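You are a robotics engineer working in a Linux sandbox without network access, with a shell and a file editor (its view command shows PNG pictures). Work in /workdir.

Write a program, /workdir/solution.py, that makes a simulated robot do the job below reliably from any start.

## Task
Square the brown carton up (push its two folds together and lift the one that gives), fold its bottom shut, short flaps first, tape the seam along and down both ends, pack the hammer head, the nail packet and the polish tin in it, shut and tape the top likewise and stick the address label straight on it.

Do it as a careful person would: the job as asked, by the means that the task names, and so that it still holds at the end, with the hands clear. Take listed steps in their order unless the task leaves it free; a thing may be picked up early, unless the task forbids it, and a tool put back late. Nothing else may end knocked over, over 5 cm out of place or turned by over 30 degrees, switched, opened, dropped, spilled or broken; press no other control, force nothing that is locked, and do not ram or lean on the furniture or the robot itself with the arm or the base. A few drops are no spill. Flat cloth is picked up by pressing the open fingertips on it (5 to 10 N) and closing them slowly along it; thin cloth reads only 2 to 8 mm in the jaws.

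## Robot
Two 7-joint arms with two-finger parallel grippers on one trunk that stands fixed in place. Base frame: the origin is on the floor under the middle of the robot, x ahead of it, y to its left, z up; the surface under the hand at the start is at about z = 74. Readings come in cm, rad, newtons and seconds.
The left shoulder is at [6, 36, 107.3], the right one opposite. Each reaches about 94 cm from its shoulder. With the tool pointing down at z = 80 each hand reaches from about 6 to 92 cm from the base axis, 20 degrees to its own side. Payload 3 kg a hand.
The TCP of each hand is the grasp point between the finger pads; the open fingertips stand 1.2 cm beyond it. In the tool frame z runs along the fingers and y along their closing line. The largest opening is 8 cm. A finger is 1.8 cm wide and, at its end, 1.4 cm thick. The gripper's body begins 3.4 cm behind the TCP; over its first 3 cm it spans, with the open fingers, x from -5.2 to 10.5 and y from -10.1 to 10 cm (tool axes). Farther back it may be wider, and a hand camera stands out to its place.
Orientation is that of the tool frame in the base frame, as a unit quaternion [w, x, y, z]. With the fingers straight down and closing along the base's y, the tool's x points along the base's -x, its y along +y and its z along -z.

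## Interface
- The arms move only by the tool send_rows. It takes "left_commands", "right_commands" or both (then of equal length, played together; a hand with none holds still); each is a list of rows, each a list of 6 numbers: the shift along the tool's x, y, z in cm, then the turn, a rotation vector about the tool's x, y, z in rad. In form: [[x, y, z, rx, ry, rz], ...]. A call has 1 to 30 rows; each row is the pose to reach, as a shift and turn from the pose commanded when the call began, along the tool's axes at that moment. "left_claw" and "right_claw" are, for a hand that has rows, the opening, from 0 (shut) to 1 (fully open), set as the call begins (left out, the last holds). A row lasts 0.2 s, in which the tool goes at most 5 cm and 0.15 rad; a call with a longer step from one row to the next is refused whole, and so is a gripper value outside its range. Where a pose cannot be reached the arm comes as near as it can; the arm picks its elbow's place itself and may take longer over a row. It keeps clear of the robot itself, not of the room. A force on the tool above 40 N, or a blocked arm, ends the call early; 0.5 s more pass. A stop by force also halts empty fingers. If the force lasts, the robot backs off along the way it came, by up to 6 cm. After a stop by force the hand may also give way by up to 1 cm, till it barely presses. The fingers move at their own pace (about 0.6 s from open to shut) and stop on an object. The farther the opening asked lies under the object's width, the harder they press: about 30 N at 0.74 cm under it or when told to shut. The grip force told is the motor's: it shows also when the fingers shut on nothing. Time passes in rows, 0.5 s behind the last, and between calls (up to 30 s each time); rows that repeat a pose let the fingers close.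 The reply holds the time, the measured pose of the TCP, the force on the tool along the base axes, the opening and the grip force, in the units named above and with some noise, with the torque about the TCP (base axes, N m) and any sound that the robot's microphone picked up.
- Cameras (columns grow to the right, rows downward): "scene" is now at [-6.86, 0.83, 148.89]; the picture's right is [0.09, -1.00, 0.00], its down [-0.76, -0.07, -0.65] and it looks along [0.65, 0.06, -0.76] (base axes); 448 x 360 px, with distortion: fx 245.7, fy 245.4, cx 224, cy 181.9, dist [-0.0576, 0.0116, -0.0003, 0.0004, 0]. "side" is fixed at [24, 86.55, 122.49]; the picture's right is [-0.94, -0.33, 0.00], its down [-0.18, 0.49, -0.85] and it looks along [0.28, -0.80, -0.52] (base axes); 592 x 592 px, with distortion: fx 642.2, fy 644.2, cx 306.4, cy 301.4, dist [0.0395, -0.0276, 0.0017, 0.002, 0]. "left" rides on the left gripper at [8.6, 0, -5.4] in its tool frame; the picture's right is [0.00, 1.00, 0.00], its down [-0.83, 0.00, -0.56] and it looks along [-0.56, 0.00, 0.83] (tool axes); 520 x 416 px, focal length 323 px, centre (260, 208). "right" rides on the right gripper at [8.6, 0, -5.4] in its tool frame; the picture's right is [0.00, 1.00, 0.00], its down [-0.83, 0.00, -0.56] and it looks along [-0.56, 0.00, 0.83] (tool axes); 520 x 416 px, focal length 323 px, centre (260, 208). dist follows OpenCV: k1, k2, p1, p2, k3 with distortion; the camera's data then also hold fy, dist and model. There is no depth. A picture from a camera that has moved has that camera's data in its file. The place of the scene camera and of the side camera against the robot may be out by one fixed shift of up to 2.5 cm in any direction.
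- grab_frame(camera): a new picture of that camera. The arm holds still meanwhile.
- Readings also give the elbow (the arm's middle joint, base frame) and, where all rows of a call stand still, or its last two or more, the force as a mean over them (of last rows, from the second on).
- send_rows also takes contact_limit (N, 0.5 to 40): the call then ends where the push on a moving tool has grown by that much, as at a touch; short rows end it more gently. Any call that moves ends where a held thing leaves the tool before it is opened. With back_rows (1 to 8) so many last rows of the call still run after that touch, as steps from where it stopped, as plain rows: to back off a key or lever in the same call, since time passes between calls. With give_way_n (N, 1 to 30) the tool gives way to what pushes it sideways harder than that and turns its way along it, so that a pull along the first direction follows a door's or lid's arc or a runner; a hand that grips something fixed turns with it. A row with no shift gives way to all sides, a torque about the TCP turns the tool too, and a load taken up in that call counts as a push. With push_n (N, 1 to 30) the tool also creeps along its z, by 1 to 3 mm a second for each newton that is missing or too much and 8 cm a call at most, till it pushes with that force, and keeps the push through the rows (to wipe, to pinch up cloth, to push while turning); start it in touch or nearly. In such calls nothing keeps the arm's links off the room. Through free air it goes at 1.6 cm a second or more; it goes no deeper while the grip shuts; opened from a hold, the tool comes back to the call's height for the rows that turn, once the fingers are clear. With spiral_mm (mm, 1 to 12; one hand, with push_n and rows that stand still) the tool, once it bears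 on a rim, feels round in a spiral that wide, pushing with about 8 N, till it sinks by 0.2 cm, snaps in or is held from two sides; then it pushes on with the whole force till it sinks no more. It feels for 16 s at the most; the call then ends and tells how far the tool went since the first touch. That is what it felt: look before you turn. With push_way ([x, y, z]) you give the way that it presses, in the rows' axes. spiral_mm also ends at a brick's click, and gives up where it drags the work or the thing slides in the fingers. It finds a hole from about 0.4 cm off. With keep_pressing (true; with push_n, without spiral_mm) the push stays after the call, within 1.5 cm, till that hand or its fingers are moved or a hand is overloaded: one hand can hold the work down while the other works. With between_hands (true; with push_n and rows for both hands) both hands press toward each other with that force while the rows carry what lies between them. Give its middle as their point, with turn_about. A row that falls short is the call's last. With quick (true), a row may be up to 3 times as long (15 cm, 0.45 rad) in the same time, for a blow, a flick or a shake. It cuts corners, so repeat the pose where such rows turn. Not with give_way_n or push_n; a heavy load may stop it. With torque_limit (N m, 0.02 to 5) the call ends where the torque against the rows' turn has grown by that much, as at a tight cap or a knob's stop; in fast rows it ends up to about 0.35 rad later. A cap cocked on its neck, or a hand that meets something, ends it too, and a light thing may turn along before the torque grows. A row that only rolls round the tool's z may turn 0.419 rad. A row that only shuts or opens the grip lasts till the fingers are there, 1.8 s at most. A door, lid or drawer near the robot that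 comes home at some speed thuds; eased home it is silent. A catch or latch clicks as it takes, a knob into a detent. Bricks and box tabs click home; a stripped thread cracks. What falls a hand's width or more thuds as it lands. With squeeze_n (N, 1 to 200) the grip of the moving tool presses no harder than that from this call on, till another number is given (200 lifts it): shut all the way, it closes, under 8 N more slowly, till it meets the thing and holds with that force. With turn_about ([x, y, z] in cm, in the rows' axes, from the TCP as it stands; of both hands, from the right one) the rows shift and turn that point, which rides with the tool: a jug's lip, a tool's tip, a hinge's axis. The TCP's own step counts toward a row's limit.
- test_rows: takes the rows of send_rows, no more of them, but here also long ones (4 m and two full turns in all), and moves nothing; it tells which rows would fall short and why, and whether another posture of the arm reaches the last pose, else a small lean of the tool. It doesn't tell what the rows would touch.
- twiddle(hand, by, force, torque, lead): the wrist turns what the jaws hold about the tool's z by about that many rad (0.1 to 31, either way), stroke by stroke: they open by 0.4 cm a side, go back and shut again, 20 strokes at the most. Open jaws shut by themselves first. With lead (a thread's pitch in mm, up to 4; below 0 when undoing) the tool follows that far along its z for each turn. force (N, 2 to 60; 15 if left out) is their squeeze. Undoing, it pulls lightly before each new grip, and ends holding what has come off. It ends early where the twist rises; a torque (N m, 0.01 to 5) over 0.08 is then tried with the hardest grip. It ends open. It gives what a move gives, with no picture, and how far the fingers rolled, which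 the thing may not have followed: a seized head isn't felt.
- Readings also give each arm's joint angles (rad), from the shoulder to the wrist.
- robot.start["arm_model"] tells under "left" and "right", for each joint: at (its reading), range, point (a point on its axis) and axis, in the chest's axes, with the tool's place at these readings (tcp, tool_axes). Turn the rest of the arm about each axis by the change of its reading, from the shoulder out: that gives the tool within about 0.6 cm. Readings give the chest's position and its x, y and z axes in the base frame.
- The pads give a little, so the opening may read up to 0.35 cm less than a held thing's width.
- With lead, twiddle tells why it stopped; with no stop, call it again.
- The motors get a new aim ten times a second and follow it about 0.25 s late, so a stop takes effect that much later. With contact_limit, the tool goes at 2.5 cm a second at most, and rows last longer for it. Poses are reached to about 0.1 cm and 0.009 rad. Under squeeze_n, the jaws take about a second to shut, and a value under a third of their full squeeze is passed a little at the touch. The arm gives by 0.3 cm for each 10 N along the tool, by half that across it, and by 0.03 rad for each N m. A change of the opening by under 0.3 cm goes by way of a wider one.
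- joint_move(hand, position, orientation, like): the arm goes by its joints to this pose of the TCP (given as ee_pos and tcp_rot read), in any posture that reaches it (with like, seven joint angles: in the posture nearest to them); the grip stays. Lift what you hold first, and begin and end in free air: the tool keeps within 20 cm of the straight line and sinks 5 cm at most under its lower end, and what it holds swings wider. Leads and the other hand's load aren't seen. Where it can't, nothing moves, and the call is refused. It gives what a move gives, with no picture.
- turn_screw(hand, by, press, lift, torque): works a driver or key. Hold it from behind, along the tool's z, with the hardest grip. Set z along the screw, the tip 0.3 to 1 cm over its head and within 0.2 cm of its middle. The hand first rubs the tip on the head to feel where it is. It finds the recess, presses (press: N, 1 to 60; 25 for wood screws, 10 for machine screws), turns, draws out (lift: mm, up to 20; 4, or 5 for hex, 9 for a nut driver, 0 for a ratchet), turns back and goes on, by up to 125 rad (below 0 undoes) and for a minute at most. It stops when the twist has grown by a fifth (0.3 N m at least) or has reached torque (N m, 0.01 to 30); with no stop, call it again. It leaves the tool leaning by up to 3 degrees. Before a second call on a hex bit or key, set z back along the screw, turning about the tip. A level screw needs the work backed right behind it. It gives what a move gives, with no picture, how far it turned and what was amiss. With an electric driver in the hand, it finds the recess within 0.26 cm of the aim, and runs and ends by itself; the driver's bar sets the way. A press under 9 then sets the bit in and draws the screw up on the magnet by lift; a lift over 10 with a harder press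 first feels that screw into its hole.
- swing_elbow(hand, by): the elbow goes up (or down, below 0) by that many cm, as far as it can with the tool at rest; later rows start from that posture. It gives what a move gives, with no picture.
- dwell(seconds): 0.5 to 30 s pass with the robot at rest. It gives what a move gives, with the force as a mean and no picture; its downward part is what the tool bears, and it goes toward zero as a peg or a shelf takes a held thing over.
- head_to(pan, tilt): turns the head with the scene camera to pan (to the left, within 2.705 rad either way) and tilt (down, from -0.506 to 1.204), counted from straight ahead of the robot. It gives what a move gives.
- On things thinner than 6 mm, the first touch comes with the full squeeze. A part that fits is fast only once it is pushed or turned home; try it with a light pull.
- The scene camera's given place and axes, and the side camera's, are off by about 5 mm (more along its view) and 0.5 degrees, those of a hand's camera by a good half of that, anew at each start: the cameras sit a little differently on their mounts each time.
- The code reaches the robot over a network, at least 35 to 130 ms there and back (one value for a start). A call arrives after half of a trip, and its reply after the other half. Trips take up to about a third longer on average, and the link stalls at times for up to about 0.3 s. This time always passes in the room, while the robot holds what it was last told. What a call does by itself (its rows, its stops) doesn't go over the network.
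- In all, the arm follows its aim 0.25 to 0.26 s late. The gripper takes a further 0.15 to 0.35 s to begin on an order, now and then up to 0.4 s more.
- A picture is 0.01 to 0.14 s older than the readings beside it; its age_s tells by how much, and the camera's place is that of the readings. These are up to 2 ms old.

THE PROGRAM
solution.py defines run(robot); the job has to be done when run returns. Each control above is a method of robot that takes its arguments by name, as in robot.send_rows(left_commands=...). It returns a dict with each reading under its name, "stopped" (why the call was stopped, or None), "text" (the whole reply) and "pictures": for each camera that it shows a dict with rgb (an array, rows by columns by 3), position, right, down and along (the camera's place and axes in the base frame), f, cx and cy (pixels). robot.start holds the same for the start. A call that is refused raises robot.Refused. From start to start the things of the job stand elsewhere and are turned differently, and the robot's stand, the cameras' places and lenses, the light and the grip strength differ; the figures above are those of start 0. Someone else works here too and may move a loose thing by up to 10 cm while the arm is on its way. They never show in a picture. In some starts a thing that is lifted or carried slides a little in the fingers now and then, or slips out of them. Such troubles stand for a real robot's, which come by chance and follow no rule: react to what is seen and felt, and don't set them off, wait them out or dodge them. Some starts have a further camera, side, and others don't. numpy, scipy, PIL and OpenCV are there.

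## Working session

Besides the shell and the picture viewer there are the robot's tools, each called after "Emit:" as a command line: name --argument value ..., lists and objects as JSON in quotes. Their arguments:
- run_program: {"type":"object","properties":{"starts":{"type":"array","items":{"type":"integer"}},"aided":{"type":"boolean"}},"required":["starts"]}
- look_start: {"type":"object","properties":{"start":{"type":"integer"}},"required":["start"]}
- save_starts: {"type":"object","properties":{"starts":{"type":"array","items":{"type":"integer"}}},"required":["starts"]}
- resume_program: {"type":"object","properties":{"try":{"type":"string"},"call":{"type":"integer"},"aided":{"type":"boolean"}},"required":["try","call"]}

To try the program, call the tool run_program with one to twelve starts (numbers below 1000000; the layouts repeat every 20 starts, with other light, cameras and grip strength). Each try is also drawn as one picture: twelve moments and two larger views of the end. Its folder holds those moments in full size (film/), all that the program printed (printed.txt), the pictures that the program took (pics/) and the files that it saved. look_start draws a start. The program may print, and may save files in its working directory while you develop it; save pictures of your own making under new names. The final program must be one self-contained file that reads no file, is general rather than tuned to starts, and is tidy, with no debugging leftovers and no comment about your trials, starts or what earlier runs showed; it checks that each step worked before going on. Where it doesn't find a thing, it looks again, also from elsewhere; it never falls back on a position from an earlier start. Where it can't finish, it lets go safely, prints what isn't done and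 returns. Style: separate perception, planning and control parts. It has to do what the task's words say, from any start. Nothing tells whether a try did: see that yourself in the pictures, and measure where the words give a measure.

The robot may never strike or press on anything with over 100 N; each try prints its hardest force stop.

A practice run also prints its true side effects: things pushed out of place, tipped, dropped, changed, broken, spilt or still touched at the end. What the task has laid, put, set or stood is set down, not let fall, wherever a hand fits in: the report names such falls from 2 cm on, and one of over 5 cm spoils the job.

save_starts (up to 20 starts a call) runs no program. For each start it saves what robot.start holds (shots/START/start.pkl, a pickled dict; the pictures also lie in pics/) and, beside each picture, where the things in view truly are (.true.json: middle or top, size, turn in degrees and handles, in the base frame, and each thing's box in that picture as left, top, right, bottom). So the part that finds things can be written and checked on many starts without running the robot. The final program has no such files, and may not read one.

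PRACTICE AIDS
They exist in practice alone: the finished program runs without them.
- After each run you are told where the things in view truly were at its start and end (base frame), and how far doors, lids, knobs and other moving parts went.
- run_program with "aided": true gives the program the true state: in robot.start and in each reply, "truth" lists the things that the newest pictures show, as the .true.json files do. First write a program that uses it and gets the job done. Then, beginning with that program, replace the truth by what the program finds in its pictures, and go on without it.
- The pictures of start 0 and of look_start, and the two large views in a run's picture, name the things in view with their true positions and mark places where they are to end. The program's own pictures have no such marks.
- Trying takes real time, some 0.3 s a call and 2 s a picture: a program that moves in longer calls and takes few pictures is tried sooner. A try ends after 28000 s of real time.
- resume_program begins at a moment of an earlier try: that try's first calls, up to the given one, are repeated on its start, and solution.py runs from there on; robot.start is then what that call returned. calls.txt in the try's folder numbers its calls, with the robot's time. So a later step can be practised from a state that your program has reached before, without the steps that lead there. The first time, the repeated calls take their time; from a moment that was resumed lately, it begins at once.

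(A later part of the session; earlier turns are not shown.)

View /workdir/runs/080_start236/film.png

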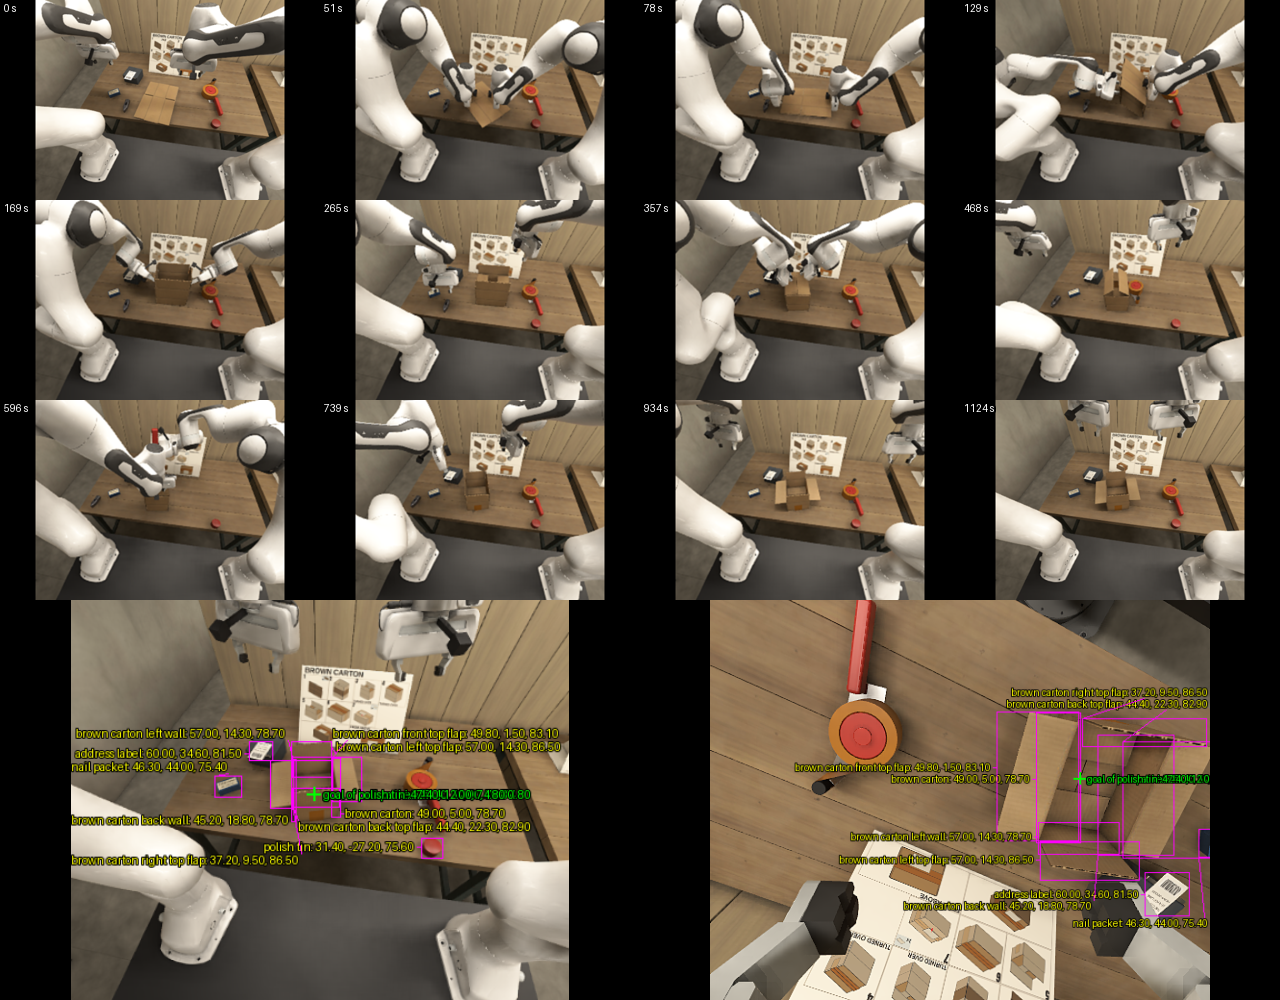

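View /workdir/runs/080_start235/film.png

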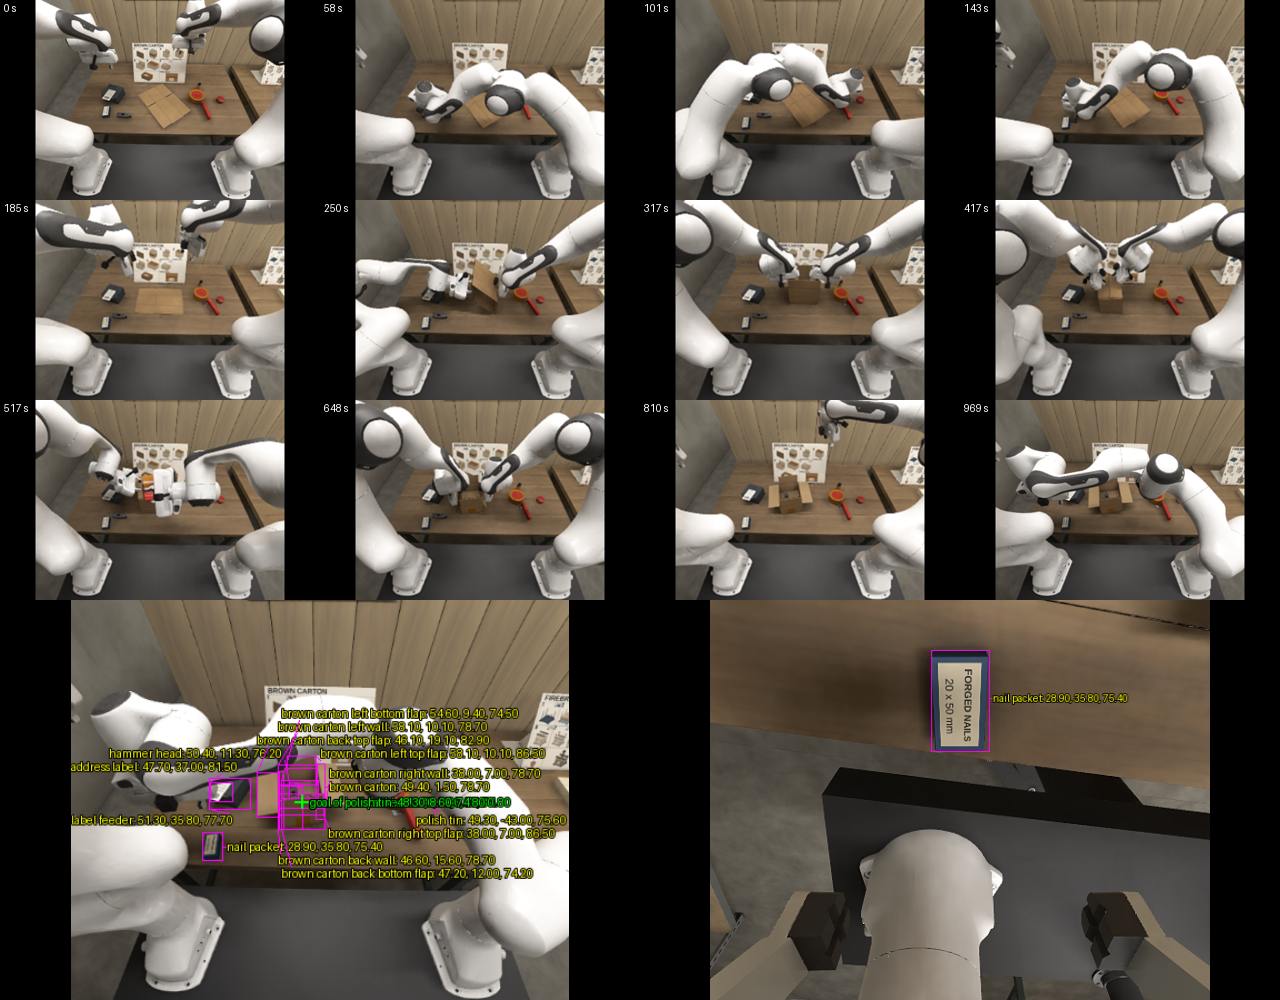

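```bash
cd /workdir && ls runs/080_start235 && cat src/e_control.py
```

```text
calls.txt
film
film.png
pics
printed.txt
solution.py


# ======================================================================================================
# Control
# ======================================================================================================

class Trouble(Exception):
    """A step did not go as planned."""


class Short(Trouble):
    """An arm could not reach a pose."""


class Hands:
    """Moves the two hands along lists of poses and keeps track of what they were last told."""

    ROWS_PER_CALL = 30
    STIFFNESS = 33.0        # N for each cm that a hand gives
    TWIST = 0.03            # rad that it gives for each N m

    def __init__(self, robot):
        self.robot = robot
        self.reading = robot.start
        self.aim = {hand: self.pose(hand) for hand in SIDE}

    def pose(self, hand):
        w, x, y, z = self.reading[hand + '_tcp_rot']
        return vec(*self.reading[hand + '_ee_pos']), Rotation.from_quat([x, y, z, w]).as_matrix()

    def force(self, hand):
        return vec(*self.reading[hand + '_ft_force'])

    def torque(self, hand):
        return vec(*self.reading[hand + '_ft_torque'])

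    def load(self, *hands):
        return max(np.linalg.norm(self.force(hand)) for hand in hands)

    def width(self, hand):
        return self.reading[hand + '_grip_width']

    def heard(self, sound):
        return any(sound in line for line in self.reading['text'].splitlines() if line.startswith('heard'))

    def view(self, hand):
        return View.of(hand, self.robot.grab_frame(camera=hand)['pictures'][hand])

    def wait(self, seconds):
        self._order('dwell', seconds=seconds)

    def unloaded_pose(self, hand):
        """The measured pose less what the hand gives under its load."""
        position, axes = self.pose(hand)
        if self.load(hand) < 2.5:
            return position, axes
        twist = Rotation.from_rotvec(-self.TWIST * self.torque(hand)).as_matrix()
        return position - self.force(hand) / self.STIFFNESS, twist @ axes

    def move(self, frame=BASE, step=4.5, swing=0.14, hold=1, opening=None, limits=None, **ways):
        """Move hands together through their poses (left=[...], right=[...]), given in a frame.

        step (cm) and swing (rad) bound a row, hold rows end the move, opening (cm) is set as it begins and limits go
        to send_rows. Returns whether a contact limit ended the move; any other stop raises Trouble.
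        """
        limits, corrected = limits or {}, False
        ways = {hand: [frame.pose(pose) for pose in way] for hand, way in ways.items()}
        claws = {} if opening is None else {hand + '_claw': float(np.clip(opening / FULL_OPENING, 0, 1)) for hand in ways}
        while True:
            paths = self._paths(ways, step, swing, hold)
            part = {hand: path[:self.ROWS_PER_CALL] for hand, path in paths.items()}
            rows = {hand + '_commands': self._rows(hand, poses) for hand, poses in part.items()}
            self._order('send_rows', **rows, **claws, **limits)
            stopped = self.reading['stopped']
            strayed = [hand for hand, poses in part.items() if not self._arrive(hand, poses[-1], limits.get('push_way'))]
            if stopped and 'contact_limit' in limits and 'as much as was asked' in self.reading['text']:
                return True
            if stopped:
                raise Trouble(f'a move was stopped ({stopped})')
            if strayed and (limits or corrected):
                raise Short('an arm fell short')
            if not strayed and len(paths[next(iter(paths))]) <= self.ROWS_PER_CALL:
                return False
            ways, corrected = {hand: path[self.ROWS_PER_CALL:] or path[-1:] for hand, path in paths.items()}, bool(strayed)

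    def go(self, hand, *poses, **options):
        return self.move(**options, **{hand: poses})

    def shift(self, hand, *offsets, frame=BASE, **options):
        """Move one hand by offsets from its aim, along a frame's axes."""
        return self.go(hand, *[shifted(self.aim[hand], frame.axes @ offset) for offset in offsets], **options)

    def travel(self, height, frame=BASE, opening=None, hold=1, **goals):
        """Bring hands to their goals by way of a height (base frame). Arms that get stuck up there go on by their joints."""
        ways = {hand: travel_way(hand, self.aim[hand], frame.pose(goal), height) for hand, goal in goals.items()}
        try:
            self.move(opening=opening, hold=hold, **ways)
        except Short:
            if min(self.aim[hand][0][2] for hand in ways) < height - 4:
                raise
            for hand, way in ways.items():
                self.go_by_joints(hand, way[-2])
            self.move(hold=hold, **{hand: way[-2:] for hand, way in ways.items()})

    def grip(self, hand, opening, rows=5):
        self.go(hand, opening=opening, hold=rows)

    def touch(self, hand, pose, force, frame=BASE, step=0.4):
        """Move toward a pose until the hand meets something; returns whether it did."""
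        return self.go(hand, pose, frame=frame, step=step, limits={'contact_limit': force})

    def bear_down(self, hand, force):
        """Lower a hand onto something hard until it presses with about a force; returns whether it met anything."""
        met = self.touch(hand, shifted(self.aim[hand], -3 * EZ), 2.5, step=0.25)
        for _ in range(2 * met):
            self.shift(hand, (self.force(hand)[2] - force) / self.STIFFNESS * EZ, step=0.1, hold=3)
        return met

    def push(self, force, way=-EZ, frame=BASE, keep=False, hold=5, step=0.6, swing=0.05, **ways):
        """Go through poses, or stand, while pressing with a force; way is along the frame's axes."""
        limits = {'push_n': force, 'push_way': (self.aim[next(iter(ways))][1].T @ frame.axes @ way).tolist()}
        self.move(frame, step, swing, hold, limits={**limits, 'keep_pressing': True} if keep else limits, **ways)

    def go_by_joints(self, hand, pose):
        """Take an arm through free air to a pose in an easy posture, if it can get there."""
        x, y, z, w = Rotation.from_matrix(pose[1]).as_quat().tolist()
        with contextlib.suppress(Trouble):
            self._order('joint_move', hand=hand, position=pose[0].tolist(), orientation=[w, x, y, z], like=Arm.EASY.tolist())
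        self.aim[hand] = self.pose(hand)

    def unwind(self, hand):
        """Bring an arm that stands in free air back to an easy posture if it has wound itself up."""
        if np.abs(vec(*self.reading[hand + '_joint angles'])[[2, 4]]).max() > 0.5:
            self.go_by_joints(hand, self.aim[hand])

    def raise_elbow(self, hand):
        self._order('swing_elbow', hand=hand, by=30)

    def _order(self, control, **arguments):
        try:
            self.reading = getattr(self.robot, control)(**arguments)
        except self.robot.Refused as refusal:
            raise Trouble(f'a move was refused ({refusal})') from refusal

    def _paths(self, ways, step, swing, hold):
        paths = {hand: [] for hand in ways}
        last = {hand: self.aim[hand] for hand in ways}
        for k in range(max(len(way) for way in ways.values())):
            goal = {hand: way[k] if k < len(way) else last[hand] for hand, way in ways.items()}
            count = max(steps_needed(last[hand], goal[hand], step, swing) for hand in ways)
            for hand in ways:
                paths[hand] += [between(last[hand], goal[hand], share) for share in np.linspace(0, 1, count + 1)[1:]]
            last = goal
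        return {hand: path + [last[hand]] * hold for hand, path in paths.items()}

    def _rows(self, hand, poses):
        position, axes = self.aim[hand]
        return [(axes.T @ (p - position)).tolist() + rotation_between(axes, r).tolist() for p, r in poses]

    def _arrive(self, hand, goal, push_way):
        """Bring the aim up to date after a call, so that it does not drift; returns whether the hand came to its goal."""
        position, axes = self.unloaded_pose(hand)
        if push_way is not None:
            way = self.aim[hand][1] @ push_way
            goal = shifted(goal, way * (way @ (position - goal[0])))
        load = self.load(hand)
        arrived = (np.linalg.norm(position - goal[0]) < 0.9 + 0.03 * load
                   and np.linalg.norm(rotation_between(axes, goal[1])) < 0.06 + 0.003 * load)
        trust = 1.0 if self.reading['stopped'] or not arrived else 0.4 * (load < 2.5)
        self.aim[hand] = between(goal, (position, axes), trust)
        return arrived
```

```bash
cd /workdir && sed -n 1,330p src/f_job.py
```

```text
# ======================================================================================================
# The job
# ======================================================================================================

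TRIES_PER_STEP = 6


def check(condition, complaint):
    if not condition:
        raise Trouble(complaint)


class Job:
    """The steps of the job, each of which looks first, acts and then checks its result."""

    def __init__(self, robot):
        self.hands = Hands(robot)
        self.first_views = [View.of(hand, picture) for hand, picture in robot.start['pictures'].items() if hand in SIDE]
        self.arms = {hand: Arm(robot.start['arm_model'][hand], vec(*robot.start['chest position'])) for hand in SIDE}
        self.cameras = self.table = self.site = self.carton = None
        self.expected = None    # the state that the carton is being brought into
        self.pinning = False    # whether the left hand is holding the flaps down
        self.places = {}        # the frame of each thing that lies on the table
        self.held = None        # the hand that carries something, that thing and the pose for putting it back
        self.seat = Seat()
        self.cut = False        # whether the tape for the present seam has been laid and cut
        self.rests = {}         # where each thing lay that was taken up and is not back yet

    def steps(self):
        return [('find the things', self.survey),
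                ('square the carton up', self.square_up),
                ('stand the carton on its top', self.stand_up),
                ('fold the short bottom flaps', self.fold_short_flaps),
                ('turn the seam into reach', self.spin),
                ('shut and tape the bottom', self.shut_and_tape),
                ('turn the carton upright', self.overturn),
                ('spread the long top flaps', self.splay),
                *[(f'pack the {item.name}', lambda item=item: self.pack(item)) for item in ITEMS],
                ('fold the short top flaps', self.fold_short_flaps),
                ('shut and tape the top', self.shut_and_tape),
                ('stick the label on', self.label)]

    # ---- looking

    @property
    def height(self):
        """The height at which the hands pass over the carton and the small things."""
        tops = [np.vstack(carton.bulk)[:, 2].max() for carton in (self.carton, self.expected) if carton]
        return max([TABLE_HEIGHT + FEEDER_TOP] + tops) + HEADROOM

    @property
    def free_arms(self):
        return {hand: arm for hand, arm in self.arms.items() if hand == 'right' or not self.pinning}

    def view(self, hand):
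        return self.cameras.develop(self.hands.view(hand))

    def parts(self, *leaving_out):
        """The parts of all that is on the table or will be put back on it, but for some things."""
        names = {thing.name for thing in leaving_out}
        parts = [part for thing, place in (*self.places.items(), *self.rests.items())
                 if thing.name not in names for part in place.place(thing.bulk)]
        return parts + (self.carton.bulk if self.carton and FLAT not in leaving_out else [])

    def obstacles(self, *leaving_out, also=()):
        return Obstacles([*self.parts(*leaving_out), *PEDESTALS, *also])

    def point_cameras(self, frame, poses):
        """Bring the hands that are free as near to their poses as they can get, each on its own side; returns those hands."""
        poses = {hand: pose for hand, pose in poses.items() if hand in self.free_arms}
        for hand, pose in poses.items():
            if SIDE[hand] * (self.hands.aim[hand][0] - frame.origin)[1] < -12:
                self.hands.travel(self.height, frame, **{hand: pose})
        with contextlib.suppress(Short):
            self.hands.travel(self.height, frame, FULL_OPENING, hold=3, **poses)
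        return list(poses)

    def photograph(self, viewpoints):
        middle = Frame(vec(0, 6, TABLE_HEIGHT))
        return [self.hands.view(hand) for numbers in viewpoints for hand in self.point_cameras(middle, survey_poses(*numbers))]

    def find(self, thing, views, reach=None):
        """Look for a thing in some views, within a reach of its last place or anywhere, and note where it is."""
        allowed = on_table(self.table) & (within(self.places[thing], reach) if reach else True)
        arguments = (views, TABLE_HEIGHT, self.parts(thing), allowed)
        found = (find_feeder(*arguments) if thing is FEEDER else find_flat(*arguments, self.places.get(FLAT)) if thing is FLAT
                 else find_thing(thing, *arguments))
        if found:
            self.places[thing] = found
        return found

    def find_again(self, thing, views):
        """Look for a thing near its last place, and then all over the table."""
        found = self.find(thing, views, 14)
        for viewpoints in (SURVEY, SECOND_SURVEY):
            if not found:
                views = views + [self.cameras.develop(view) for view in self.photograph(viewpoints)]
                found = self.find(thing, views)
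        check(found, f'the {thing.name} is not to be seen')
        return found

    def look_out(self):
        """Views from opposite corners of the site, by the hands that are free."""
        hands = self.point_cameras(lookout_frame(self.site), lookout_poses())
        for hand in hands:
            self.hands.unwind(hand)
        return [self.view(hand) for hand in hands]

    def look_at_carton(self, *alternatives):
        """Find the carton as it should be now, as it was, or in one of some other states; returns the views."""
        guesses, views = [guess for guess in (self.expected, self.carton, *alternatives) if guess], self.look_out()
        known = hand_parts(self.hands.pose('left'), self.hands.width('left')) if self.pinning else ()
        found = find_carton(views, guesses, known)
        if not found:
            views += [self.cameras.develop(view) for view in self.photograph(SURVEY)]
            found = find_carton(views, guesses, known)
        check(found, 'the carton does not look as it should')
        self.carton, self.expected = found, None
        return views

    def sees_inside(self, item):
        """Look down into the carton for an item."""
        pose = self.carton.frame.pose(viewpoint((-3, 0, 33), 0, 20))
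        self.make_way('left', pose)
        self.hands.travel(self.height, opening=FULL_OPENING, hold=3, left=pose)
        inside = self.carton.frame.moved(3.5 * EZ)
        return coloured_area([self.view('left')], item.colour, inside, LENGTH / 2 - 1, WIDTH / 2 - 1) > 9

    def survey(self):
        views, wanted = list(self.first_views), (LEAFLET, FEEDER, GUN, FLAT, TIN, PACKET, HAMMER)
        for viewpoints in (SURVEY, SECOND_SURVEY):
            views += self.photograph(viewpoints)
            self.cameras, self.places = Cameras(views, TABLE_HEIGHT), {}
            developed = [self.cameras.develop(view) for view in views]
            self.table = find_table(developed, TABLE_HEIGHT)
            missing = [thing.name for thing in wanted if not self.find(thing, developed)]
            if not missing:
                break
        check(not missing, 'not found: ' + ', '.join(missing))

    def choose_site(self, work, yaws, movable):
        """Choose the best frame for some work: clear of what must stay put and, if that can be, of movable things and near
        the carton. Returns its room (1 is ample)."""
        near = self.carton.frame if self.carton else self.places[FLAT]
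        loose = [Obstacles(self.places[thing].place(thing.bulk)) for thing in movable]

        def cost(frame):
            return 0.005 * frame.gap(near) + 0.1 * sum(thing.clearance(frame.to_base(work.low_space)) < 1.3 for thing in loose)

        self.site, room = work.best_frame(self.arms, Obstacles(self.parts(FLAT, *movable)), self.table, yaws, cost)
        return room

    # ---- handling loose things

    def make_way(self, hand, goal):
        """Park the other hand if it stands near the way to a goal."""
        other, = set(SIDE) - {hand}
        if not self.pinning and SIDE[hand] * (goal[0] - self.hands.aim[other][0])[1] < 33:
            aside = np.clip(SIDE[other] * goal[0][1] + 34, 54, 68)
            self.hands.travel(self.height, **{other: (vec(44, aside * SIDE[other], TABLE_HEIGHT + 35), upright())})

    def approach(self, thing, plan, height):
        """Bring a hand over a thing until it has seen it stay in place. plan() gives the hand, its pose and maybe more."""
        for _ in range(4):
            planned = plan()
            check(planned, f'no hand gets at the {thing.name}')
            hand, pose, *more = planned
            before = self.places[thing]
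            self.make_way(hand, pose)
            over = overlooking(thing, pose, height)
            blind = thing in FALLEN or self.arms[hand].rehearse([BASE], [over])[0][0] < 0
            self.hands.travel(self.height, opening=FULL_OPENING, hold=3, **{hand: shifted(pose, height * EZ) if blind else over})
            if blind:       # one view says little about a fallen gun, and far out the camera cannot be turned down
                return planned
            period = min(thing.period, 180) if thing in ITEMS else 360
            now = self.find_again(thing, [self.view(hand)]).nearest_turn(before, period)
            if before.gap(now) < 1.2 and abs(now.yaw - before.yaw) < 10 and np.allclose(self.hands.aim[hand][0], over[0], atol=1):
                return hand, now.pose(before.local_pose(pose)), *more
        raise Trouble(f'the {thing.name} does not stay in one place')

    def grasp(self, thing):
        return plan_grasps(thing, [self.places[thing]], self.obstacles(thing), self.free_arms)[0]

    def pick_up(self, thing, height):
        """Grasp a thing on the table, after dragging it to where a hand gets at it if need be; returns that hand."""
        def plan():
            if not self.grasp(thing):
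                things = [item for item in ITEMS if item in self.places] if thing in ITEMS else [thing]
                self.clear_away(things, self.site.origin[None], self.carton.bulk)
            return self.grasp(thing)

        hand, pose = self.approach(thing, plan, height)
        self.hands.go(hand, shifted(pose, 4.5 * EZ), opening=grasp_opening(thing))
        check(not self.hands.touch(hand, pose, 6, step=0.6), f'the fingers met something beside the {thing.name}')
        self.hands.grip(hand, 0)
        check(min(grasp_width(thing), thing.size[2]) - 0.6 < self.hands.width(hand) < grasp_width(thing) + 0.6,
              f'the {thing.name} is not in the fingers')
        self.held = hand, thing, self.rests.setdefault(thing, self.places[thing]).pose(self.places[thing].local_pose(pose))
        return hand

    def set_down(self, hand, pose):
        """Lower what a hand holds until it, or the hand, is borne, and let go."""
        self.hands.touch(hand, shifted(pose, -1.5 * EZ), 3)
        self.hands.grip(hand, self.hands.width(hand) + 1.0, 4)
        self.held = None
        self.hands.shift(hand, 14 * EZ)

    def put_back(self):
        hand, thing, pose = self.held
        self.hands.go(hand, shifted(pose, 18 * EZ), shifted(pose, 2.5 * EZ), hold=3)
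        self.set_down(hand, pose)
        self.places[thing] = self.rests[thing]

    def drag(self, thing, plan):
        """Drag a thing under the fingertips; plan() gives the hand, its pose and the shift. Returns a view after it."""
        hands, above = self.hands, 13 if thing in ITEMS else 15
        hand, pose, shift = self.approach(thing, plan, above)
        if thing is GUN:
            self.rests.setdefault(GUN, self.places[GUN])
        self.make_way(hand, shifted(pose, shift))
        hands.go(hand, shifted(pose, 1.5 * EZ), opening=DRAG_OPENING, hold=3)
        check(hands.bear_down(hand, 10) and hands.pose(hand)[0][2] > pose[0][2] - 1, f'the fingers do not meet the {thing.name}')
        with contextlib.suppress(Trouble):     # the look that follows tells how far the thing came
            hands.shift(hand, shift, step=1.0, hold=2, limits={'contact_limit': 18})
        self.places[thing] = Frame(self.places[thing].origin + (hands.aim[hand][0] - pose[0]) * (1, 1, 0), self.places[thing].yaw)
        with contextlib.suppress(Short):
            hands.go(hand, shifted(hands.aim[hand], 3 * EZ), overlooking(thing, hands.aim[hand], above))
        hands.grip(hand, FULL_OPENING)
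        return self.view(hand)

    def clear_away(self, things, space, bulk):
        """Drag things out of a space (points), to where a hand can lift them beside some bulk. Returns whether any needed it."""
        def good(thing, places, spare, *ignored):
            grasps = plan_grasps(thing, places, self.obstacles(FLAT, thing, *ignored, also=bulk), self.free_arms, spare)
            return [grasp and Obstacles(place.place(thing.bulk)).clearance(space) > 1 + 1.5 * spare
                    for place, grasp in zip(places, grasps)]

        def plan(thing, *ignored):
            place, obstacles = self.places[thing], self.obstacles(thing, *ignored)
            dragging = Dragging(thing, place, obstacles, self.free_arms, *top_points(thing, place, obstacles))
            plans = (dragging.to_where(self.table, lambda places: good(thing, places, spare, *ignored)) for spare in (0.9, 0.3))
            return next(filter(None, plans), None)

        for drags in range(9):
            misplaced = [thing for thing in things if not good(thing, [self.places[thing]], 0)[0]]
            if not misplaced:
                return drags > 0
            thing = max(misplaced, key=lambda thing: self.places[thing].gap(self.site))
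            if not plan(thing):
                others = [item for item in ITEMS if item in things and item is not thing]
                past_others = plan(thing, *others)
                check(past_others, f'there is no free place for the {thing.name}')
                body = self.places[thing].to_base(1.5 * cloud(thing.bulk))
                swept = [body + share * past_others[2] for share in np.linspace(0, 1, 9)]
                self.clear_away(others, np.vstack([space, *swept]), bulk)
            self.find_again(thing, [self.drag(thing, lambda: plan(thing))])
        raise Trouble('the things stay in the way')

    # ---- squaring up

    def lay_out(self):
        """Slide the flat carton to a site with room for opening it, after clearing the way there."""
        work, yaws = squaring_work(), (-15, -10, -5, 0)
        if self.choose_site(work, yaws, ITEMS) < 0.45:
            self.choose_site(work, yaws, (*ITEMS, GUN))
        for _ in range(5):
            flat = self.places[FLAT]
            turn = wrap(self.site.yaw - flat.yaw)
            in_place = flat.gap(self.site) < 0.9 and abs(turn) < 3
            goal = flat if in_place else Frame(self.site.origin, flat.yaw + np.clip(turn, -100, 100))
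            way, swept = plan_slide(flat, goal, self.parts(FLAT, *ITEMS), self.parts(FLAT, LEAFLET, FEEDER, GUN), self.table)
            self.clear_away((*ITEMS, GUN), np.vstack([swept, self.site.to_base(work.low_space)]), [])
            if self.find_again(FLAT, self.look_out()).gap(flat) > 1.2:
                continue
            if in_place:
                return
            self.slide(self.places[FLAT], way)
            self.find_again(FLAT, self.look_out())
        raise Trouble('the flat carton did not follow the fingers')

    def slide(self, flat, way):
        hands = self.hands
        hands.travel(self.height, flat, 2.5, **sliding_poses(way[-1].yaw - flat.yaw, 2.2))
        hands.push(8, left=[], right=[])
        for first in range(0, len(way), 20):
            grip, part = {hand: flat.local_pose(hands.aim[hand]) for hand in SIDE}, way[first:first + 20]
            hands.push(8, step=2.0, swing=0.1, hold=2, **together(*[held_at(frame, grip) for frame in part]))
            flat = self.places[FLAT] = part[-1]

    def break_open(self, flat):
        """Push the flat carton's folds together and lift the right one, which gives."""
        hands = self.hands
        hands.travel(self.height, flat, 4.8, **fold_grip(1.1, 0.8))
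        hands.move(flat, step=0.4, **together(fold_grip(1.1), fold_grip(0.5)))
        hands.move(flat, step=0.15, hold=3, **together(fold_grip(-0.3)))
        check(2 < hands.load('left', 'right') < 24, 'the folds are not between the fingers')
        slack = (10 - hands.load('left', 'right')) * FOLD_GIVE
        hands.move(flat, step=0.15, **together(fold_grip(-0.3 - slack)))
        hands.shift('right', 1.2 * EZ, step=0.3)
        hands.move(flat, step=0.1, hold=5, **together(opening_poses(*OPENING[0, :-1], 1.22 + slack)))
        hands.move(flat, step=0.15, **together(opening_poses(*OPENING[0])))
        self.expected = Carton(flat, (30,))
        hands.move(flat, hold=3, **opening_way(OPENING[:4]))
        check(1.5 < hands.load('left', 'right') < 15, 'the fold did not give')

    def square_up(self):
        """Open the carton and bend its walls past square, since they spring back."""
        hands = self.hands
        if self.carton:
            middle = self.site.to_local(self.carton.frame.origin)[1]
            flat, keys = self.carton.frame.moved(-middle * EY), reopening_keys(self.carton.bends[0], middle)
            hands.travel(self.height, flat, 4.8, **opening_poses(*keys[0, :-1], -1.5))
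            hands.move(flat, step=0.3, **together(opening_poses(*keys[0])))
        else:
            self.lay_out()
            flat, keys = self.places[FLAT], OPENING[3:]
            self.break_open(flat)
            del self.places[FLAT]
        self.expected = Carton(flat.moved(LYING_PLACE), (84,))
        hands.move(flat, hold=3, **opening_way(keys))
        hands.wait(25)
        hands.move(flat, hold=3, **opening_way(EASING))
        hands.move(step=0.6, **{hand: [shifted(hands.aim[hand], flat.axes @ by)]
                                for hand, by in (('left', (0, 5, 3)), ('right', (0, -6, 0)))})
        self.look_at_carton()
        check(72 < self.carton.bends[0] < 105, 'the carton is not square')

    def turn_over(self, grip, middle, result, end, heights, opening):
```

```bash
cd /workdir && sed -n 330,774p src/f_job.py
```

```text
    def turn_over(self, grip, middle, result, end, heights, opening):
        """Squeeze the carton at the height of its middle, turn it as grip says at some heights, and set it down at an end."""
        hands, squeeze = self.hands, -0.5
        start, end = self.carton.frame.moved(middle * EZ), end.moved(result.stance.middle * EZ)
        hands.travel(self.height, start, opening, **grip(0, 1.8))
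        hands.move(start, step=0.3, hold=3, **together(grip(0, squeeze)))
        check(6 < hands.load('left', 'right') < 25, 'the carton is not between the hands')
        self.expected, frames = result, [start.toward(end, share) for share in np.linspace(0, 1, len(heights))]
        hands.move(step=1.5, swing=0.1, hold=2, **together(*[
            held_at(Frame(vec(*frame.origin[:2], TABLE_HEIGHT + height), frame.yaw), grip(share, squeeze))
            for frame, share, height in zip(frames, np.linspace(0, 1, len(heights)), heights)]))
        hands.move(end.moved(EZ), step=1.5, **together(grip(1, squeeze)))
        hands.move(end, step=0.4, hold=2, **together(grip(1, squeeze)))
        hands.move(end, step=0.6, **together(grip(1, 1.0), held_at(Frame(5 * EZ), grip(1, 2.5))))
        self.look_at_carton()

    def stand_up(self):
        if self.carton.stance is None:
            shares, end = np.linspace(0, 1, 10), self.site.moved(STANDING_PLACE)
            self.turn_over(standing_grip, FLANK, Carton(end.moved(turn=-90), OPEN, BOTTOM_UP), end,
                           FLANK + 1 + 4.3 * shares + 3 * sin(180 * shares), 4.4)
        check(self.carton.stance is BOTTOM_UP, 'the carton does not stand')

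    def overturn(self):
        self.look_at_carton()
        if self.carton.stance is BOTTOM_UP:
            self.turn_over(overturning_grip, BOTTOM_UP.middle, Carton(self.site, OPEN, UPRIGHT), self.site.moved(0.1 * EZ),
                           17.5 - 2.5 * np.linspace(0, 1, 21) ** 3, FULL_OPENING)
        check(self.carton.stance is UPRIGHT, 'the carton is not upright')

    # ---- folding

    def sweep(self, poses, *keys, **options):
        """Move through poses(angle, reach) for some (angle, reach) keys."""
        return self.hands.move(self.carton.frame, step=1.0, hold=2, **options, **together(*[poses(*key) for key in keys]))

    def fold_short_flaps(self):
        """Bend the short flaps far past level and hold them, so that they stay level when let go."""
        def poses(angle, reach):
            return short_flap_poses(self.carton.stance, angle, reach)

        self.expected = replace(self.carton, bends=self.carton.bends[:2] + (88,))
        self.hands.travel(self.height, self.carton.frame, FULL_OPENING, **poses(-15, 5.5))
        self.sweep(poses, (0, 5), (30, 4.5), (60, 4), (90, 3.3), (110, 3.2), (128, 3.2))
        for angle in range(136, 169, 8):
            self.sweep(poses, (angle, 3.2))
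            if self.hands.load('left', 'right') > 12:
                break
        self.hands.wait(15)
        self.sweep(poses, (110, 3), (70, 3), (30, 5))
        self.hands.move(**{hand: [shifted(self.hands.aim[hand], by) for by in ((0, 0, 5), (0, 10 * side, 8))]
                           for hand, side in SIDE.items()})
        self.look_at_carton()
        check(self.carton.bends[2] > 65, 'the short flaps did not stay folded')

    def spin(self):
        """Turn the carton on the table by one of its long flaps."""
        work = seam_work()
        self.choose_site(work, (-5, 0, 5, 10, 15), ITEMS)
        hands, start, end = self.hands, self.carton.frame, self.site.moved(*FOLDING_DRIFT)
        footprint = cloud([box((-END, END), (-FLANK, FLANK), (1,))])
        swept = [start.toward(end, share).to_base(footprint) for share in np.linspace(0, 1, 9)]
        if self.clear_away(ITEMS, np.vstack([*swept, end.to_base(work.low_space)]), Carton(end, SPREAD, UPRIGHT).bulk):
            self.look_at_carton()
            start = self.carton.frame
        self.make_way('left', start.pose(flap_pinch(10)))
        hands.travel(self.height, start, 4, left=flap_pinch(10))
        check(not hands.touch('left', flap_pinch(5.1), 4, start), 'the fingers met the flap')
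        hands.grip('left', 0)
        check(0.1 < hands.width('left') < 1, 'the flap is not in the fingers')
        self.expected = replace(self.carton, frame=end)
        hands.go('left', *[start.toward(end, share).pose(flap_pinch(5.1)) for share in np.linspace(0, 1, 9)], swing=0.08, hold=2)
        hands.grip('left', 3.2, 4)
        self.look_at_carton()
        check(abs(self.carton.frame.yaw - end.yaw) < 10 and self.carton.frame.gap(end) < 3,
              'the carton did not turn with its flap')

    def splay(self):
        """Bend the long flaps outward until they stay level, so that a hand can reach deep into the carton."""
        self.expected = replace(self.carton, bends=SPREAD)
        self.hands.travel(self.height, self.carton.frame, 4, **splaying_poses(10, 9))
        self.sweep(splaying_poses, (10, 6), (-10, 5.5), (-30, 5), *[(angle, 4.2) for angle in range(-50, -156, -15)])
        self.hands.wait(10)
        self.sweep(splaying_poses, *[(angle, 4.5) for angle in range(-140, -49, 15)], (-40, 9))
        self.look_at_carton()
        check(max(self.carton.bends[:2]) < -70, 'the long flaps did not stay spread')

    def fold_long_flaps(self, *which):
        """Raise the long flaps on the sides of some hands if they are spread, fold them and hold them down."""
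        def raising(*key):
            return {hand: raising_poses(*key)[hand] for hand in which}

        def folding(*key):
            return {hand: long_flap_poses(self.carton.stance, *key)[hand] for hand in which}

        bends = dict(zip(SIDE, self.carton.bends))
        self.expected = replace(self.carton, bends=(*{**bends, **dict.fromkeys(which, AJAR[0])}.values(), AJAR[2]))
        start = min(bends[hand] for hand in which)
        if start < -50:
            self.hands.travel(self.height, self.carton.frame, 4, **raising(SPREAD[0], 8))
            self.sweep(raising, *[(angle, np.interp(angle, (-75, -40), (6.4, 5.5))) for angle in np.linspace(SPREAD[0], 8, 9)])
            self.hands.wait(5)
            self.sweep(raising, (-15, 5.5), (-35, 5.5), (-45, 8.5))
        start = np.clip(start, -20, 0) - 22
        self.hands.travel(self.height, self.carton.frame, 1.0, **folding(start, 9))
        self.sweep(folding, (start, 5.5))
        jammed = self.sweep(folding, (-10, 5.5), (15, 5), (30, 5), (45, 5), (60, 5), (75, 4.6), limits={'contact_limit': 16})
        check(not jammed, 'the long flaps catch on the short ones')
        self.sweep(folding, (85, 4.2), (93, 4))
        self.hands.wait(10)
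        self.carton, self.expected = self.expected, None

    def shut_long_flaps(self):
        """Fold both long flaps, and end with the left hand pressing on both, astride the seam."""
        hands, frame, stance = self.hands, self.carton.frame, self.carton.stance

        def straddle(*key):
            return {'left': straddling_pose(stance, *key)}

        if self.carton.bends[0] < -50:
            # The contents keep the short flaps from being creased enough to stay level, so one hand holds them down.
            hands.travel(self.height, frame, FULL_OPENING, left=holding_pose(3))
            hands.go('left', holding_pose(-0.7), frame=frame, step=0.8)
            self.fold_long_flaps('right')
            hands.push(12, keep=True, right=[])
            hands.shift('left', (0, 1, 3), (0, 9, 10), frame=frame)
            self.fold_long_flaps('left')
        else:
            self.fold_long_flaps('left', 'right')
            hands.push(12, keep=True, right=[])
        hands.go('left', *[long_flap_poses(stance, *key)['left'] for key in ((60, 5), (30, 5), (0, 6), (-10, 8))],
                 frame=frame, step=1.0)
        hands.travel(frame.origin[2] + stance.top + 10, frame, STRADDLE_OPENING, **straddle(-10, 8))
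        self.sweep(straddle, (-5, 6), (20, 5.2), (40, 5), (60, 4.5), (75, 4.2), (88, 3.8))
        self.pin()
        check(abs(frame.to_local(hands.pose('left')[0])[2] - straddle(90, 3.8)['left'][0][2]) < 0.7,
              'the long flaps do not lie flat')
        hands.shift('right', (1, -1, 3), (3, -8, 8), frame=frame)
        self.carton = replace(self.carton, bends=SHUT)

    def pin(self):
        self.hands.push(17, keep=True, left=[])
        self.pinning = True

    # ---- taping

    def roller(self):
        """The (x, z, tilt) at which the right hand means the gun's roller to be, in the carton's frame."""
        return self.seat.roller(self.carton.frame.local_pose(self.hands.aim['right']))

    def roll(self, *keys, force=None, **options):
        """Take the roller through (x, z, tilt) keys, pressing down if a force is given."""
        poses, frame = [self.seat.pose(*key) for key in keys], self.carton.frame
        if force:
            return self.hands.push(force, frame=frame, **{'step': 0.5, 'hold': 3, **options}, right=poses)
        return self.hands.go('right', *poses, frame=frame, **{'step': 0.4, 'swing': 0.05, 'hold': 4, **options})

    def twist_gun(self, twist, key):
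        """Take the roller to a key, with the hand turned on past the gun. A hanging gun slides a little as it is twisted."""
        self.seat = Seat(self.seat.slid + SLIDE * abs(twist - self.seat.twist) * cos(key[2]) ** 2, twist)
        self.roll(key)

    def drag_on_roller(self):
        return self.carton.frame.axes[:, 0] @ self.hands.force('right')

    def roll_along_wall(self, end, tilt, *heights):
        """Feel for the far (1) or the near (-1) wall and press the roller along it through some heights; returns the wall's x.

        The wall pries the handle open in a weak grip. The hand then turns on, which wedges the handle between the pads.
        """
        def moment():
            return 100 * self.carton.frame.axes[:, 1] @ self.hands.torque('right')

        unloaded = moment()
        beyond = self.seat.pose(self.roller()[0] - 3.2 * end, heights[0], tilt)
        check(self.hands.touch('right', beyond, 2.5, self.carton.frame, 0.25), 'the roller does not meet the wall')
        touching, depth, twist = self.roller()[0], TAPE_PRESSURE * roller_give(tilt), 0.0
        for z in heights:
            for _ in range(12):
                self.twist_gun(end * twist, (touching - end * depth, z, tilt))
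                by_moment = (moment() - unloaded) / self.seat.lever(tilt)[2]
                pressure = end * np.average([self.drag_on_roller(), by_moment], weights=(1, 2))
                missing = TAPE_PRESSURE - pressure
                if -1.5 < missing < 0.6 or missing > 0 and twist == MOST_TWIST:
                    break
                if missing > 0 and depth == MOST_GIVE:
                    twist = min(twist + 5 * missing, MOST_TWIST)
                else:
                    depth = min(depth + missing * roller_give(tilt), MOST_GIVE)
            check(3.5 < pressure < 9, 'the roller does not bear on the wall')
        return touching - end * ROLLER_RADIUS

    def tape_far_end(self):
        """Roll up the far wall and over its edge; returns the edge's x."""
        top, low = self.carton.stance.top, leg_end(self.carton.stance)
        self.roll(*taping_keys(self.carton.stance)[:4], step=4, swing=0.12)
        edge = self.roll_along_wall(1, FAR_TILT, *np.linspace(low, top - 0.6, 4))
        if self.seat.twist:
            self.twist_gun(0, self.roller())
        self.roll((self.roller()[0], top + 0.5, TOP_TILT), (edge + 0.1, top + 1.3, TOP_TILT), (edge, top + 1.8, TOP_TILT))
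        for x in (edge - 0.5, edge - 1.0, edge - 1.6):
            self.roll((self.roller()[0], top + 2, TOP_TILT), (x, top + 2, TOP_TILT), (x, top + 1.5, TOP_TILT), hold=1)
            self.roll((x, top + 1.5, TOP_TILT), force=7, hold=6)
            if self.drag_on_roller() < 1.8:
                return edge
        raise Trouble('the roller does not get over the far edge')

    def roll_on_top(self, x, tilt):
        """Roll along the seam; returns how much higher than it should the hand is there."""
        self.roll((x, self.roller()[1], tilt), force=7)
        surplus = self.roller()[1] + 0.2 - ROLLER_RADIUS - self.carton.stance.top
        check(abs(self.drag_on_roller()) < 3.5 and abs(surplus) < 2, 'the roller does not run on the seam')
        return surplus

    def tape_seam(self, edge):
        """Roll to the near edge. On the way the lid tells how far the gun has slid, and the left hand moves aside."""
        self.roll_on_top(7.5, TOP_TILT)
        self.seat = Seat(self.seat.slid + self.roll_on_top(5, TOP_TILT))
        if self.carton.frame.to_local(self.hands.aim['left'][0])[1] < 3:
            self.hands.go('left', *steadying_way(self.carton.stance), frame=self.carton.frame, step=2)
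            self.pin()
        self.roll_on_top(-3, -20)
        self.roll_on_top(edge + 1.2, EDGE_TILT)

    def tape_near_end(self, edge):
        """Roll off the near edge and down the wall, and tip the gun up until its blade cuts the tape."""
        top, low = self.carton.stance.top, leg_end(self.carton.stance)
        level, clear = self.roller()[1], edge - ROLLER_RADIUS - 0.8
        self.roll((edge - 0.6, level, EDGE_TILT), (clear, level, EDGE_TILT - 8), (clear, top - 1.4, NEAR_TILT))
        wall = self.roll_along_wall(-1, NEAR_TILT, top - 1.4, top - 0.7, low + 2, low + 0.3) + 0.4
        self.roll((self.roller()[0], low + 1, -55))
        for tilt in (-45, -41, -39, -37, -35, -34, -33, -32):
            self.roll(cutting_key(wall, low + 1, tilt), step=0.5, hold=2)
            if self.hands.heard('snap'):
                break
            wall += 0.1 * (3.5 + self.drag_on_roller())
        check(self.hands.heard('snap'), 'the tape was not cut')
        self.roll(*taping_keys(self.carton.stance)[-3:], step=3, swing=0.12, hold=1)
        self.seat = Seat()

    def take_gun(self):
        """Pick up the gun wherever it lies, and hold it up near its own place."""
        self.pick_up(GUN, 17)
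        (x, y, _), axes = self.held[2]
        height = TABLE_HEIGHT + self.carton.stance.top + 13
        self.hands.travel(height, hold=3, right=(vec(min(x, 62), y, height), axes))

    def run_gun(self):
        self.look_at_carton()
        self.take_gun()
        self.hands.raise_elbow('right')
        if self.hands.load('left') < 12:
            self.pin()
        near_edge = self.tape_far_end() - 2 * END
        self.tape_seam(near_edge)
        self.tape_near_end(near_edge)

    def return_gun(self):
        def is_back():
            return home.gap(self.places[GUN]) < 3 and abs(wrap(self.places[GUN].yaw - home.yaw)) < 15

        home = self.rests[GUN]
        if not self.held and not is_back():
            self.take_gun()
        if self.held:
            self.put_back()
            self.hands.go('right', overlooking(GUN, home.pose(GUN_GRIP), 17), opening=FULL_OPENING, hold=4)
            check(self.find(GUN, [self.view('right')], 14) and is_back(), 'the tape gun is not back in its place')
        del self.rests[GUN]

    def look_for_gun(self):
        """Find the gun anywhere on the table, and the things that it may have knocked; returns the posture in which it lies."""
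        views = [self.cameras.develop(view) for view in self.photograph(SURVEY + SECOND_SURVEY)]
        tin = self.places[TIN].place(TIN.bulk) if TIN in self.places else ()
        found = find_dropped_gun((GUN, *FALLEN), views, TABLE_HEIGHT, self.parts(GUN), tin, self.table)
        check(found, 'the tape gun is not to be seen')
        others = {thing: place for thing, place in self.places.items() if thing.name != GUN.name}
        self.places = others | dict([found])
        self.rests.pop(FLIPPED, None)
        for thing in others:
            self.find(thing, views, 14)
        return found[0]

    def turn_gun_over(self):
        """Lift the flipped gun by the end of its handle until it hangs, and lay it down the other way up."""
        hands, way = self.hands, laying_way()
        frame = plan_laying(self.rests[GUN], self.obstacles(GUN), self.table, self.arms)
        check(frame, 'there is no free place for the tape gun')
        self.make_way('right', (frame.origin,))
        self.pick_up(FLIPPED, 17)
        hands.shift('right', 28 * EZ, step=1.5)
        hands.travel(self.height + 22, frame, hold=3, right=shifted(way[0], 4 * EZ))
        hands.go('right', *way[:-1], frame=frame, step=1.2, swing=0.06)
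        self.set_down('right', frame.pose(way[-1]))

    def push_gun(self, posture, plan):
        hand, pose, shift = self.approach(posture, plan, 15)
        self.hands.go(hand, shifted(pose, 6 * EZ), opening=DRAG_OPENING, hold=3)
        check(not self.hands.touch(hand, pose, 6, step=0.6), 'the fingers met something beside the tape gun')
        self.hands.go(hand, shifted(pose, shift), step=0.8, hold=4)

    def right_gun(self):
        """Bring a dropped gun back onto its plate, in a place and at a turn at which a hand can take it."""
        def planner(plan):
            return lambda: plan(posture, self.places[posture], self.obstacles(GUN), self.table, self.arms)

        for _ in range(9):
            posture = self.look_for_gun()
            flat = posture in FLAT_POSTURES
            if flat and self.grasp(posture):
                if posture is GUN:
                    return
                self.turn_gun_over()
            elif planner(plan_freeing)():
                self.drag(posture, planner(plan_freeing))
            else:
                self.push_gun(posture, planner(plan_turning if flat else plan_toppling))
        raise Trouble('the tape gun does not come to lie on its plate')

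    def shut_and_tape(self):
        if not self.cut:
            self.shut_long_flaps()
            self.run_gun()
            self.cut = True
        self.return_gun()
        if self.pinning:
            self.hands.shift('left', (0, 2, 4), frame=self.carton.frame)
        self.pinning = self.cut = False
        views = self.look_at_carton()
        ends = {SIDE[hand]: self.view(hand) for hand in self.point_cameras(self.carton.frame, end_viewpoints(self.carton.stance))}
        legs = [taped_share([view], self.carton, end) for end, view in ends.items()]
        seam = taped_share([*views, *ends.values()], self.carton, 0)
        check(min(seam, *legs) > 0.8, 'the tape does not run along the seam and down both ends')

    # ---- packing

    def bring(self, item):
        """Carry an item into the carton and set it down there."""
        hands, frame = self.hands, self.carton.frame
        hand = self.pick_up(item, 13)
        self.make_way(hand, (frame.origin,))
        x, y, yaw = PACKING[item]
        aside = frame.to_local(hands.aim[hand][0])[1]
        height = CARRY_HEIGHT if abs(aside) > 15 else CARRY_HEIGHT + 7
        hands.travel(TABLE_HEIGHT + height, frame, **{hand: (vec(x, np.sign(aside) * 16, height), upright(yaw))})
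        hands.go(hand, *[(vec(x, y, z), upright(yaw)) for z in (height, UPRIGHT.top - 1)], frame=frame, step=3, hold=3)
        check(hands.width(hand) > 2, f'the {item.name} slipped out')
        self.set_down(hand, frame.pose((vec(x, y, UPRIGHT.top - 3), upright(yaw))))

    def pack(self, item):
        if not (item in self.rests and self.sees_inside(item)):
            self.bring(item)
            check(self.sees_inside(item), f'the {item.name} is not in the carton')
        self.look_at_carton()
        del self.places[item], self.rests[item]

    # ---- labelling

    def label(self):
        hands = self.hands
        self.approach(FEEDER, lambda: ('left', self.places[FEEDER].pose((vec(-4, 0, FEEDER_TOP), upright()))), 11)
        feeder, frame = self.places[FEEDER], self.carton.frame
        around, held = label_scoop()
        hands.travel(TABLE_HEIGHT + 20, feeder, 2.2, left=shifted(around, (-3.5, 0, 0)))
        hands.go('left', around, frame=feeder, step=0.8, hold=2)
        hands.go('left', around, held, frame=feeder, step=0.35, hold=4, opening=0)
        hands.shift('left', (0.3, 0, 2), (1.5, 0, 5), (2, 0, 10), frame=feeder, step=0.5, hold=2)
        hands.travel(TABLE_HEIGHT + 22, frame, left=label_laying_pose(5.9, 8))
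        hands.go('left', *[label_laying_pose(*key) for key in ((6.3, 5.8), (7.2, 4.5), (7.8, 3.5))],
                 frame=frame, step=0.4, hold=2)
        check(coloured_area([self.view('left')], LABEL.colour, frame.moved(LABEL_PLACE + 3 * EX), 2, 3) > 5,
              'the label is not in the fingers')
        hands.travel(self.height, frame, DRAG_OPENING, right=shifted(label_pinning_pose(5), (0, -2, 0)))
        hands.go('right', label_pinning_pose(0.8), frame=frame, step=1.5)
        hands.push(6, keep=True, right=[])
        hands.grip('left', 1.6, 4)
        hands.shift('left', (-1, 0.5, 0), (-2.5, 1.5, 0), (-4, 4, 1), frame=frame, step=0.4)
        hands.shift('right', 4 * EZ, step=1.5)
        hands.travel(self.height, lookout_frame(self.site), FULL_OPENING, left=lookout_poses()['left'])
        for x in (3.3, 1.1, -1.1, -3.3):
            hands.travel(frame.origin[2] + UPRIGHT.top + 5, frame, 1.6, right=tip_at(LABEL_PLACE + vec(x, 0, 0.6), upright()))
            hands.push(6, right=[])
        views = self.look_at_carton()
        frame = self.carton.frame
        label = find_thing(LABEL, views, frame.origin[2] + UPRIGHT.top, (), within(frame, 11))
        check(label, 'the label is not on the carton')
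        check(abs(wrap(label.yaw - frame.yaw, 180)) < 5, 'the label is not straight')

    # ---- trying again

    def persist(self, name, step):
        """Try a step some times, with a recovery before each new try."""
        for tried in range(TRIES_PER_STEP):
            try:
                if tried:
                    self.recover()
                return step()
            except Trouble as trouble:
                print(f'Trying to {name}: {trouble}.')
        raise Trouble(f'all tries to {name} failed')

    def free_hand(self):
        """Put back what a hand still carries."""
        if self.held and self.hands.width(self.held[0]) > 1:
            hand = self.held[0]
            self.make_way(hand, self.hands.aim[hand])
            if self.seat.twist:
                self.twist_gun(0, self.roller())
            x, _, z = self.hands.aim[hand][0] - self.site.origin * EX
            away = np.clip(x / 6, -2, 2)
            self.hands.shift(hand, (away, 0, 1), (away, 0, max(self.height + 13 - z, 9)), step=2)
            self.put_back()
        self.held, self.seat = None, Seat()

    def let_go(self):
        """Put back what a hand still carries and draw both hands out of the work."""
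        self.free_hand()
        self.pinning = False
        with contextlib.suppress(Short):
            self.hands.move(step=1.0, **{hand: [shifted(pose, -4 * pose[1][:, 2])] for hand, pose in self.hands.aim.items()})

    def recover(self):
        """Let go, and see what state the carton is in."""
        self.let_go()
        last = self.carton or self.expected
        if last:
            states = LYING_STATES if not last.stance else (AJAR,) if last.bends == SHUT and not self.cut else ()
            self.look_at_carton(*[replace(last, bends=bends) for bends in states])
            if not self.carton.stance and self.carton.bends[0] < 12:
                self.places[FLAT], self.carton = self.carton.frame, None
        if GUN in self.rests:
            self.right_gun()


def run(robot):
    job = Job(robot)
    steps = job.steps()
    try:
        while steps:
            job.persist(*steps[0])
            del steps[0]
    except Trouble:
        print('Not done: ' + '; '.join(name for name, _ in steps) + '.')
        with contextlib.suppress(Trouble):
            job.let_go()
```

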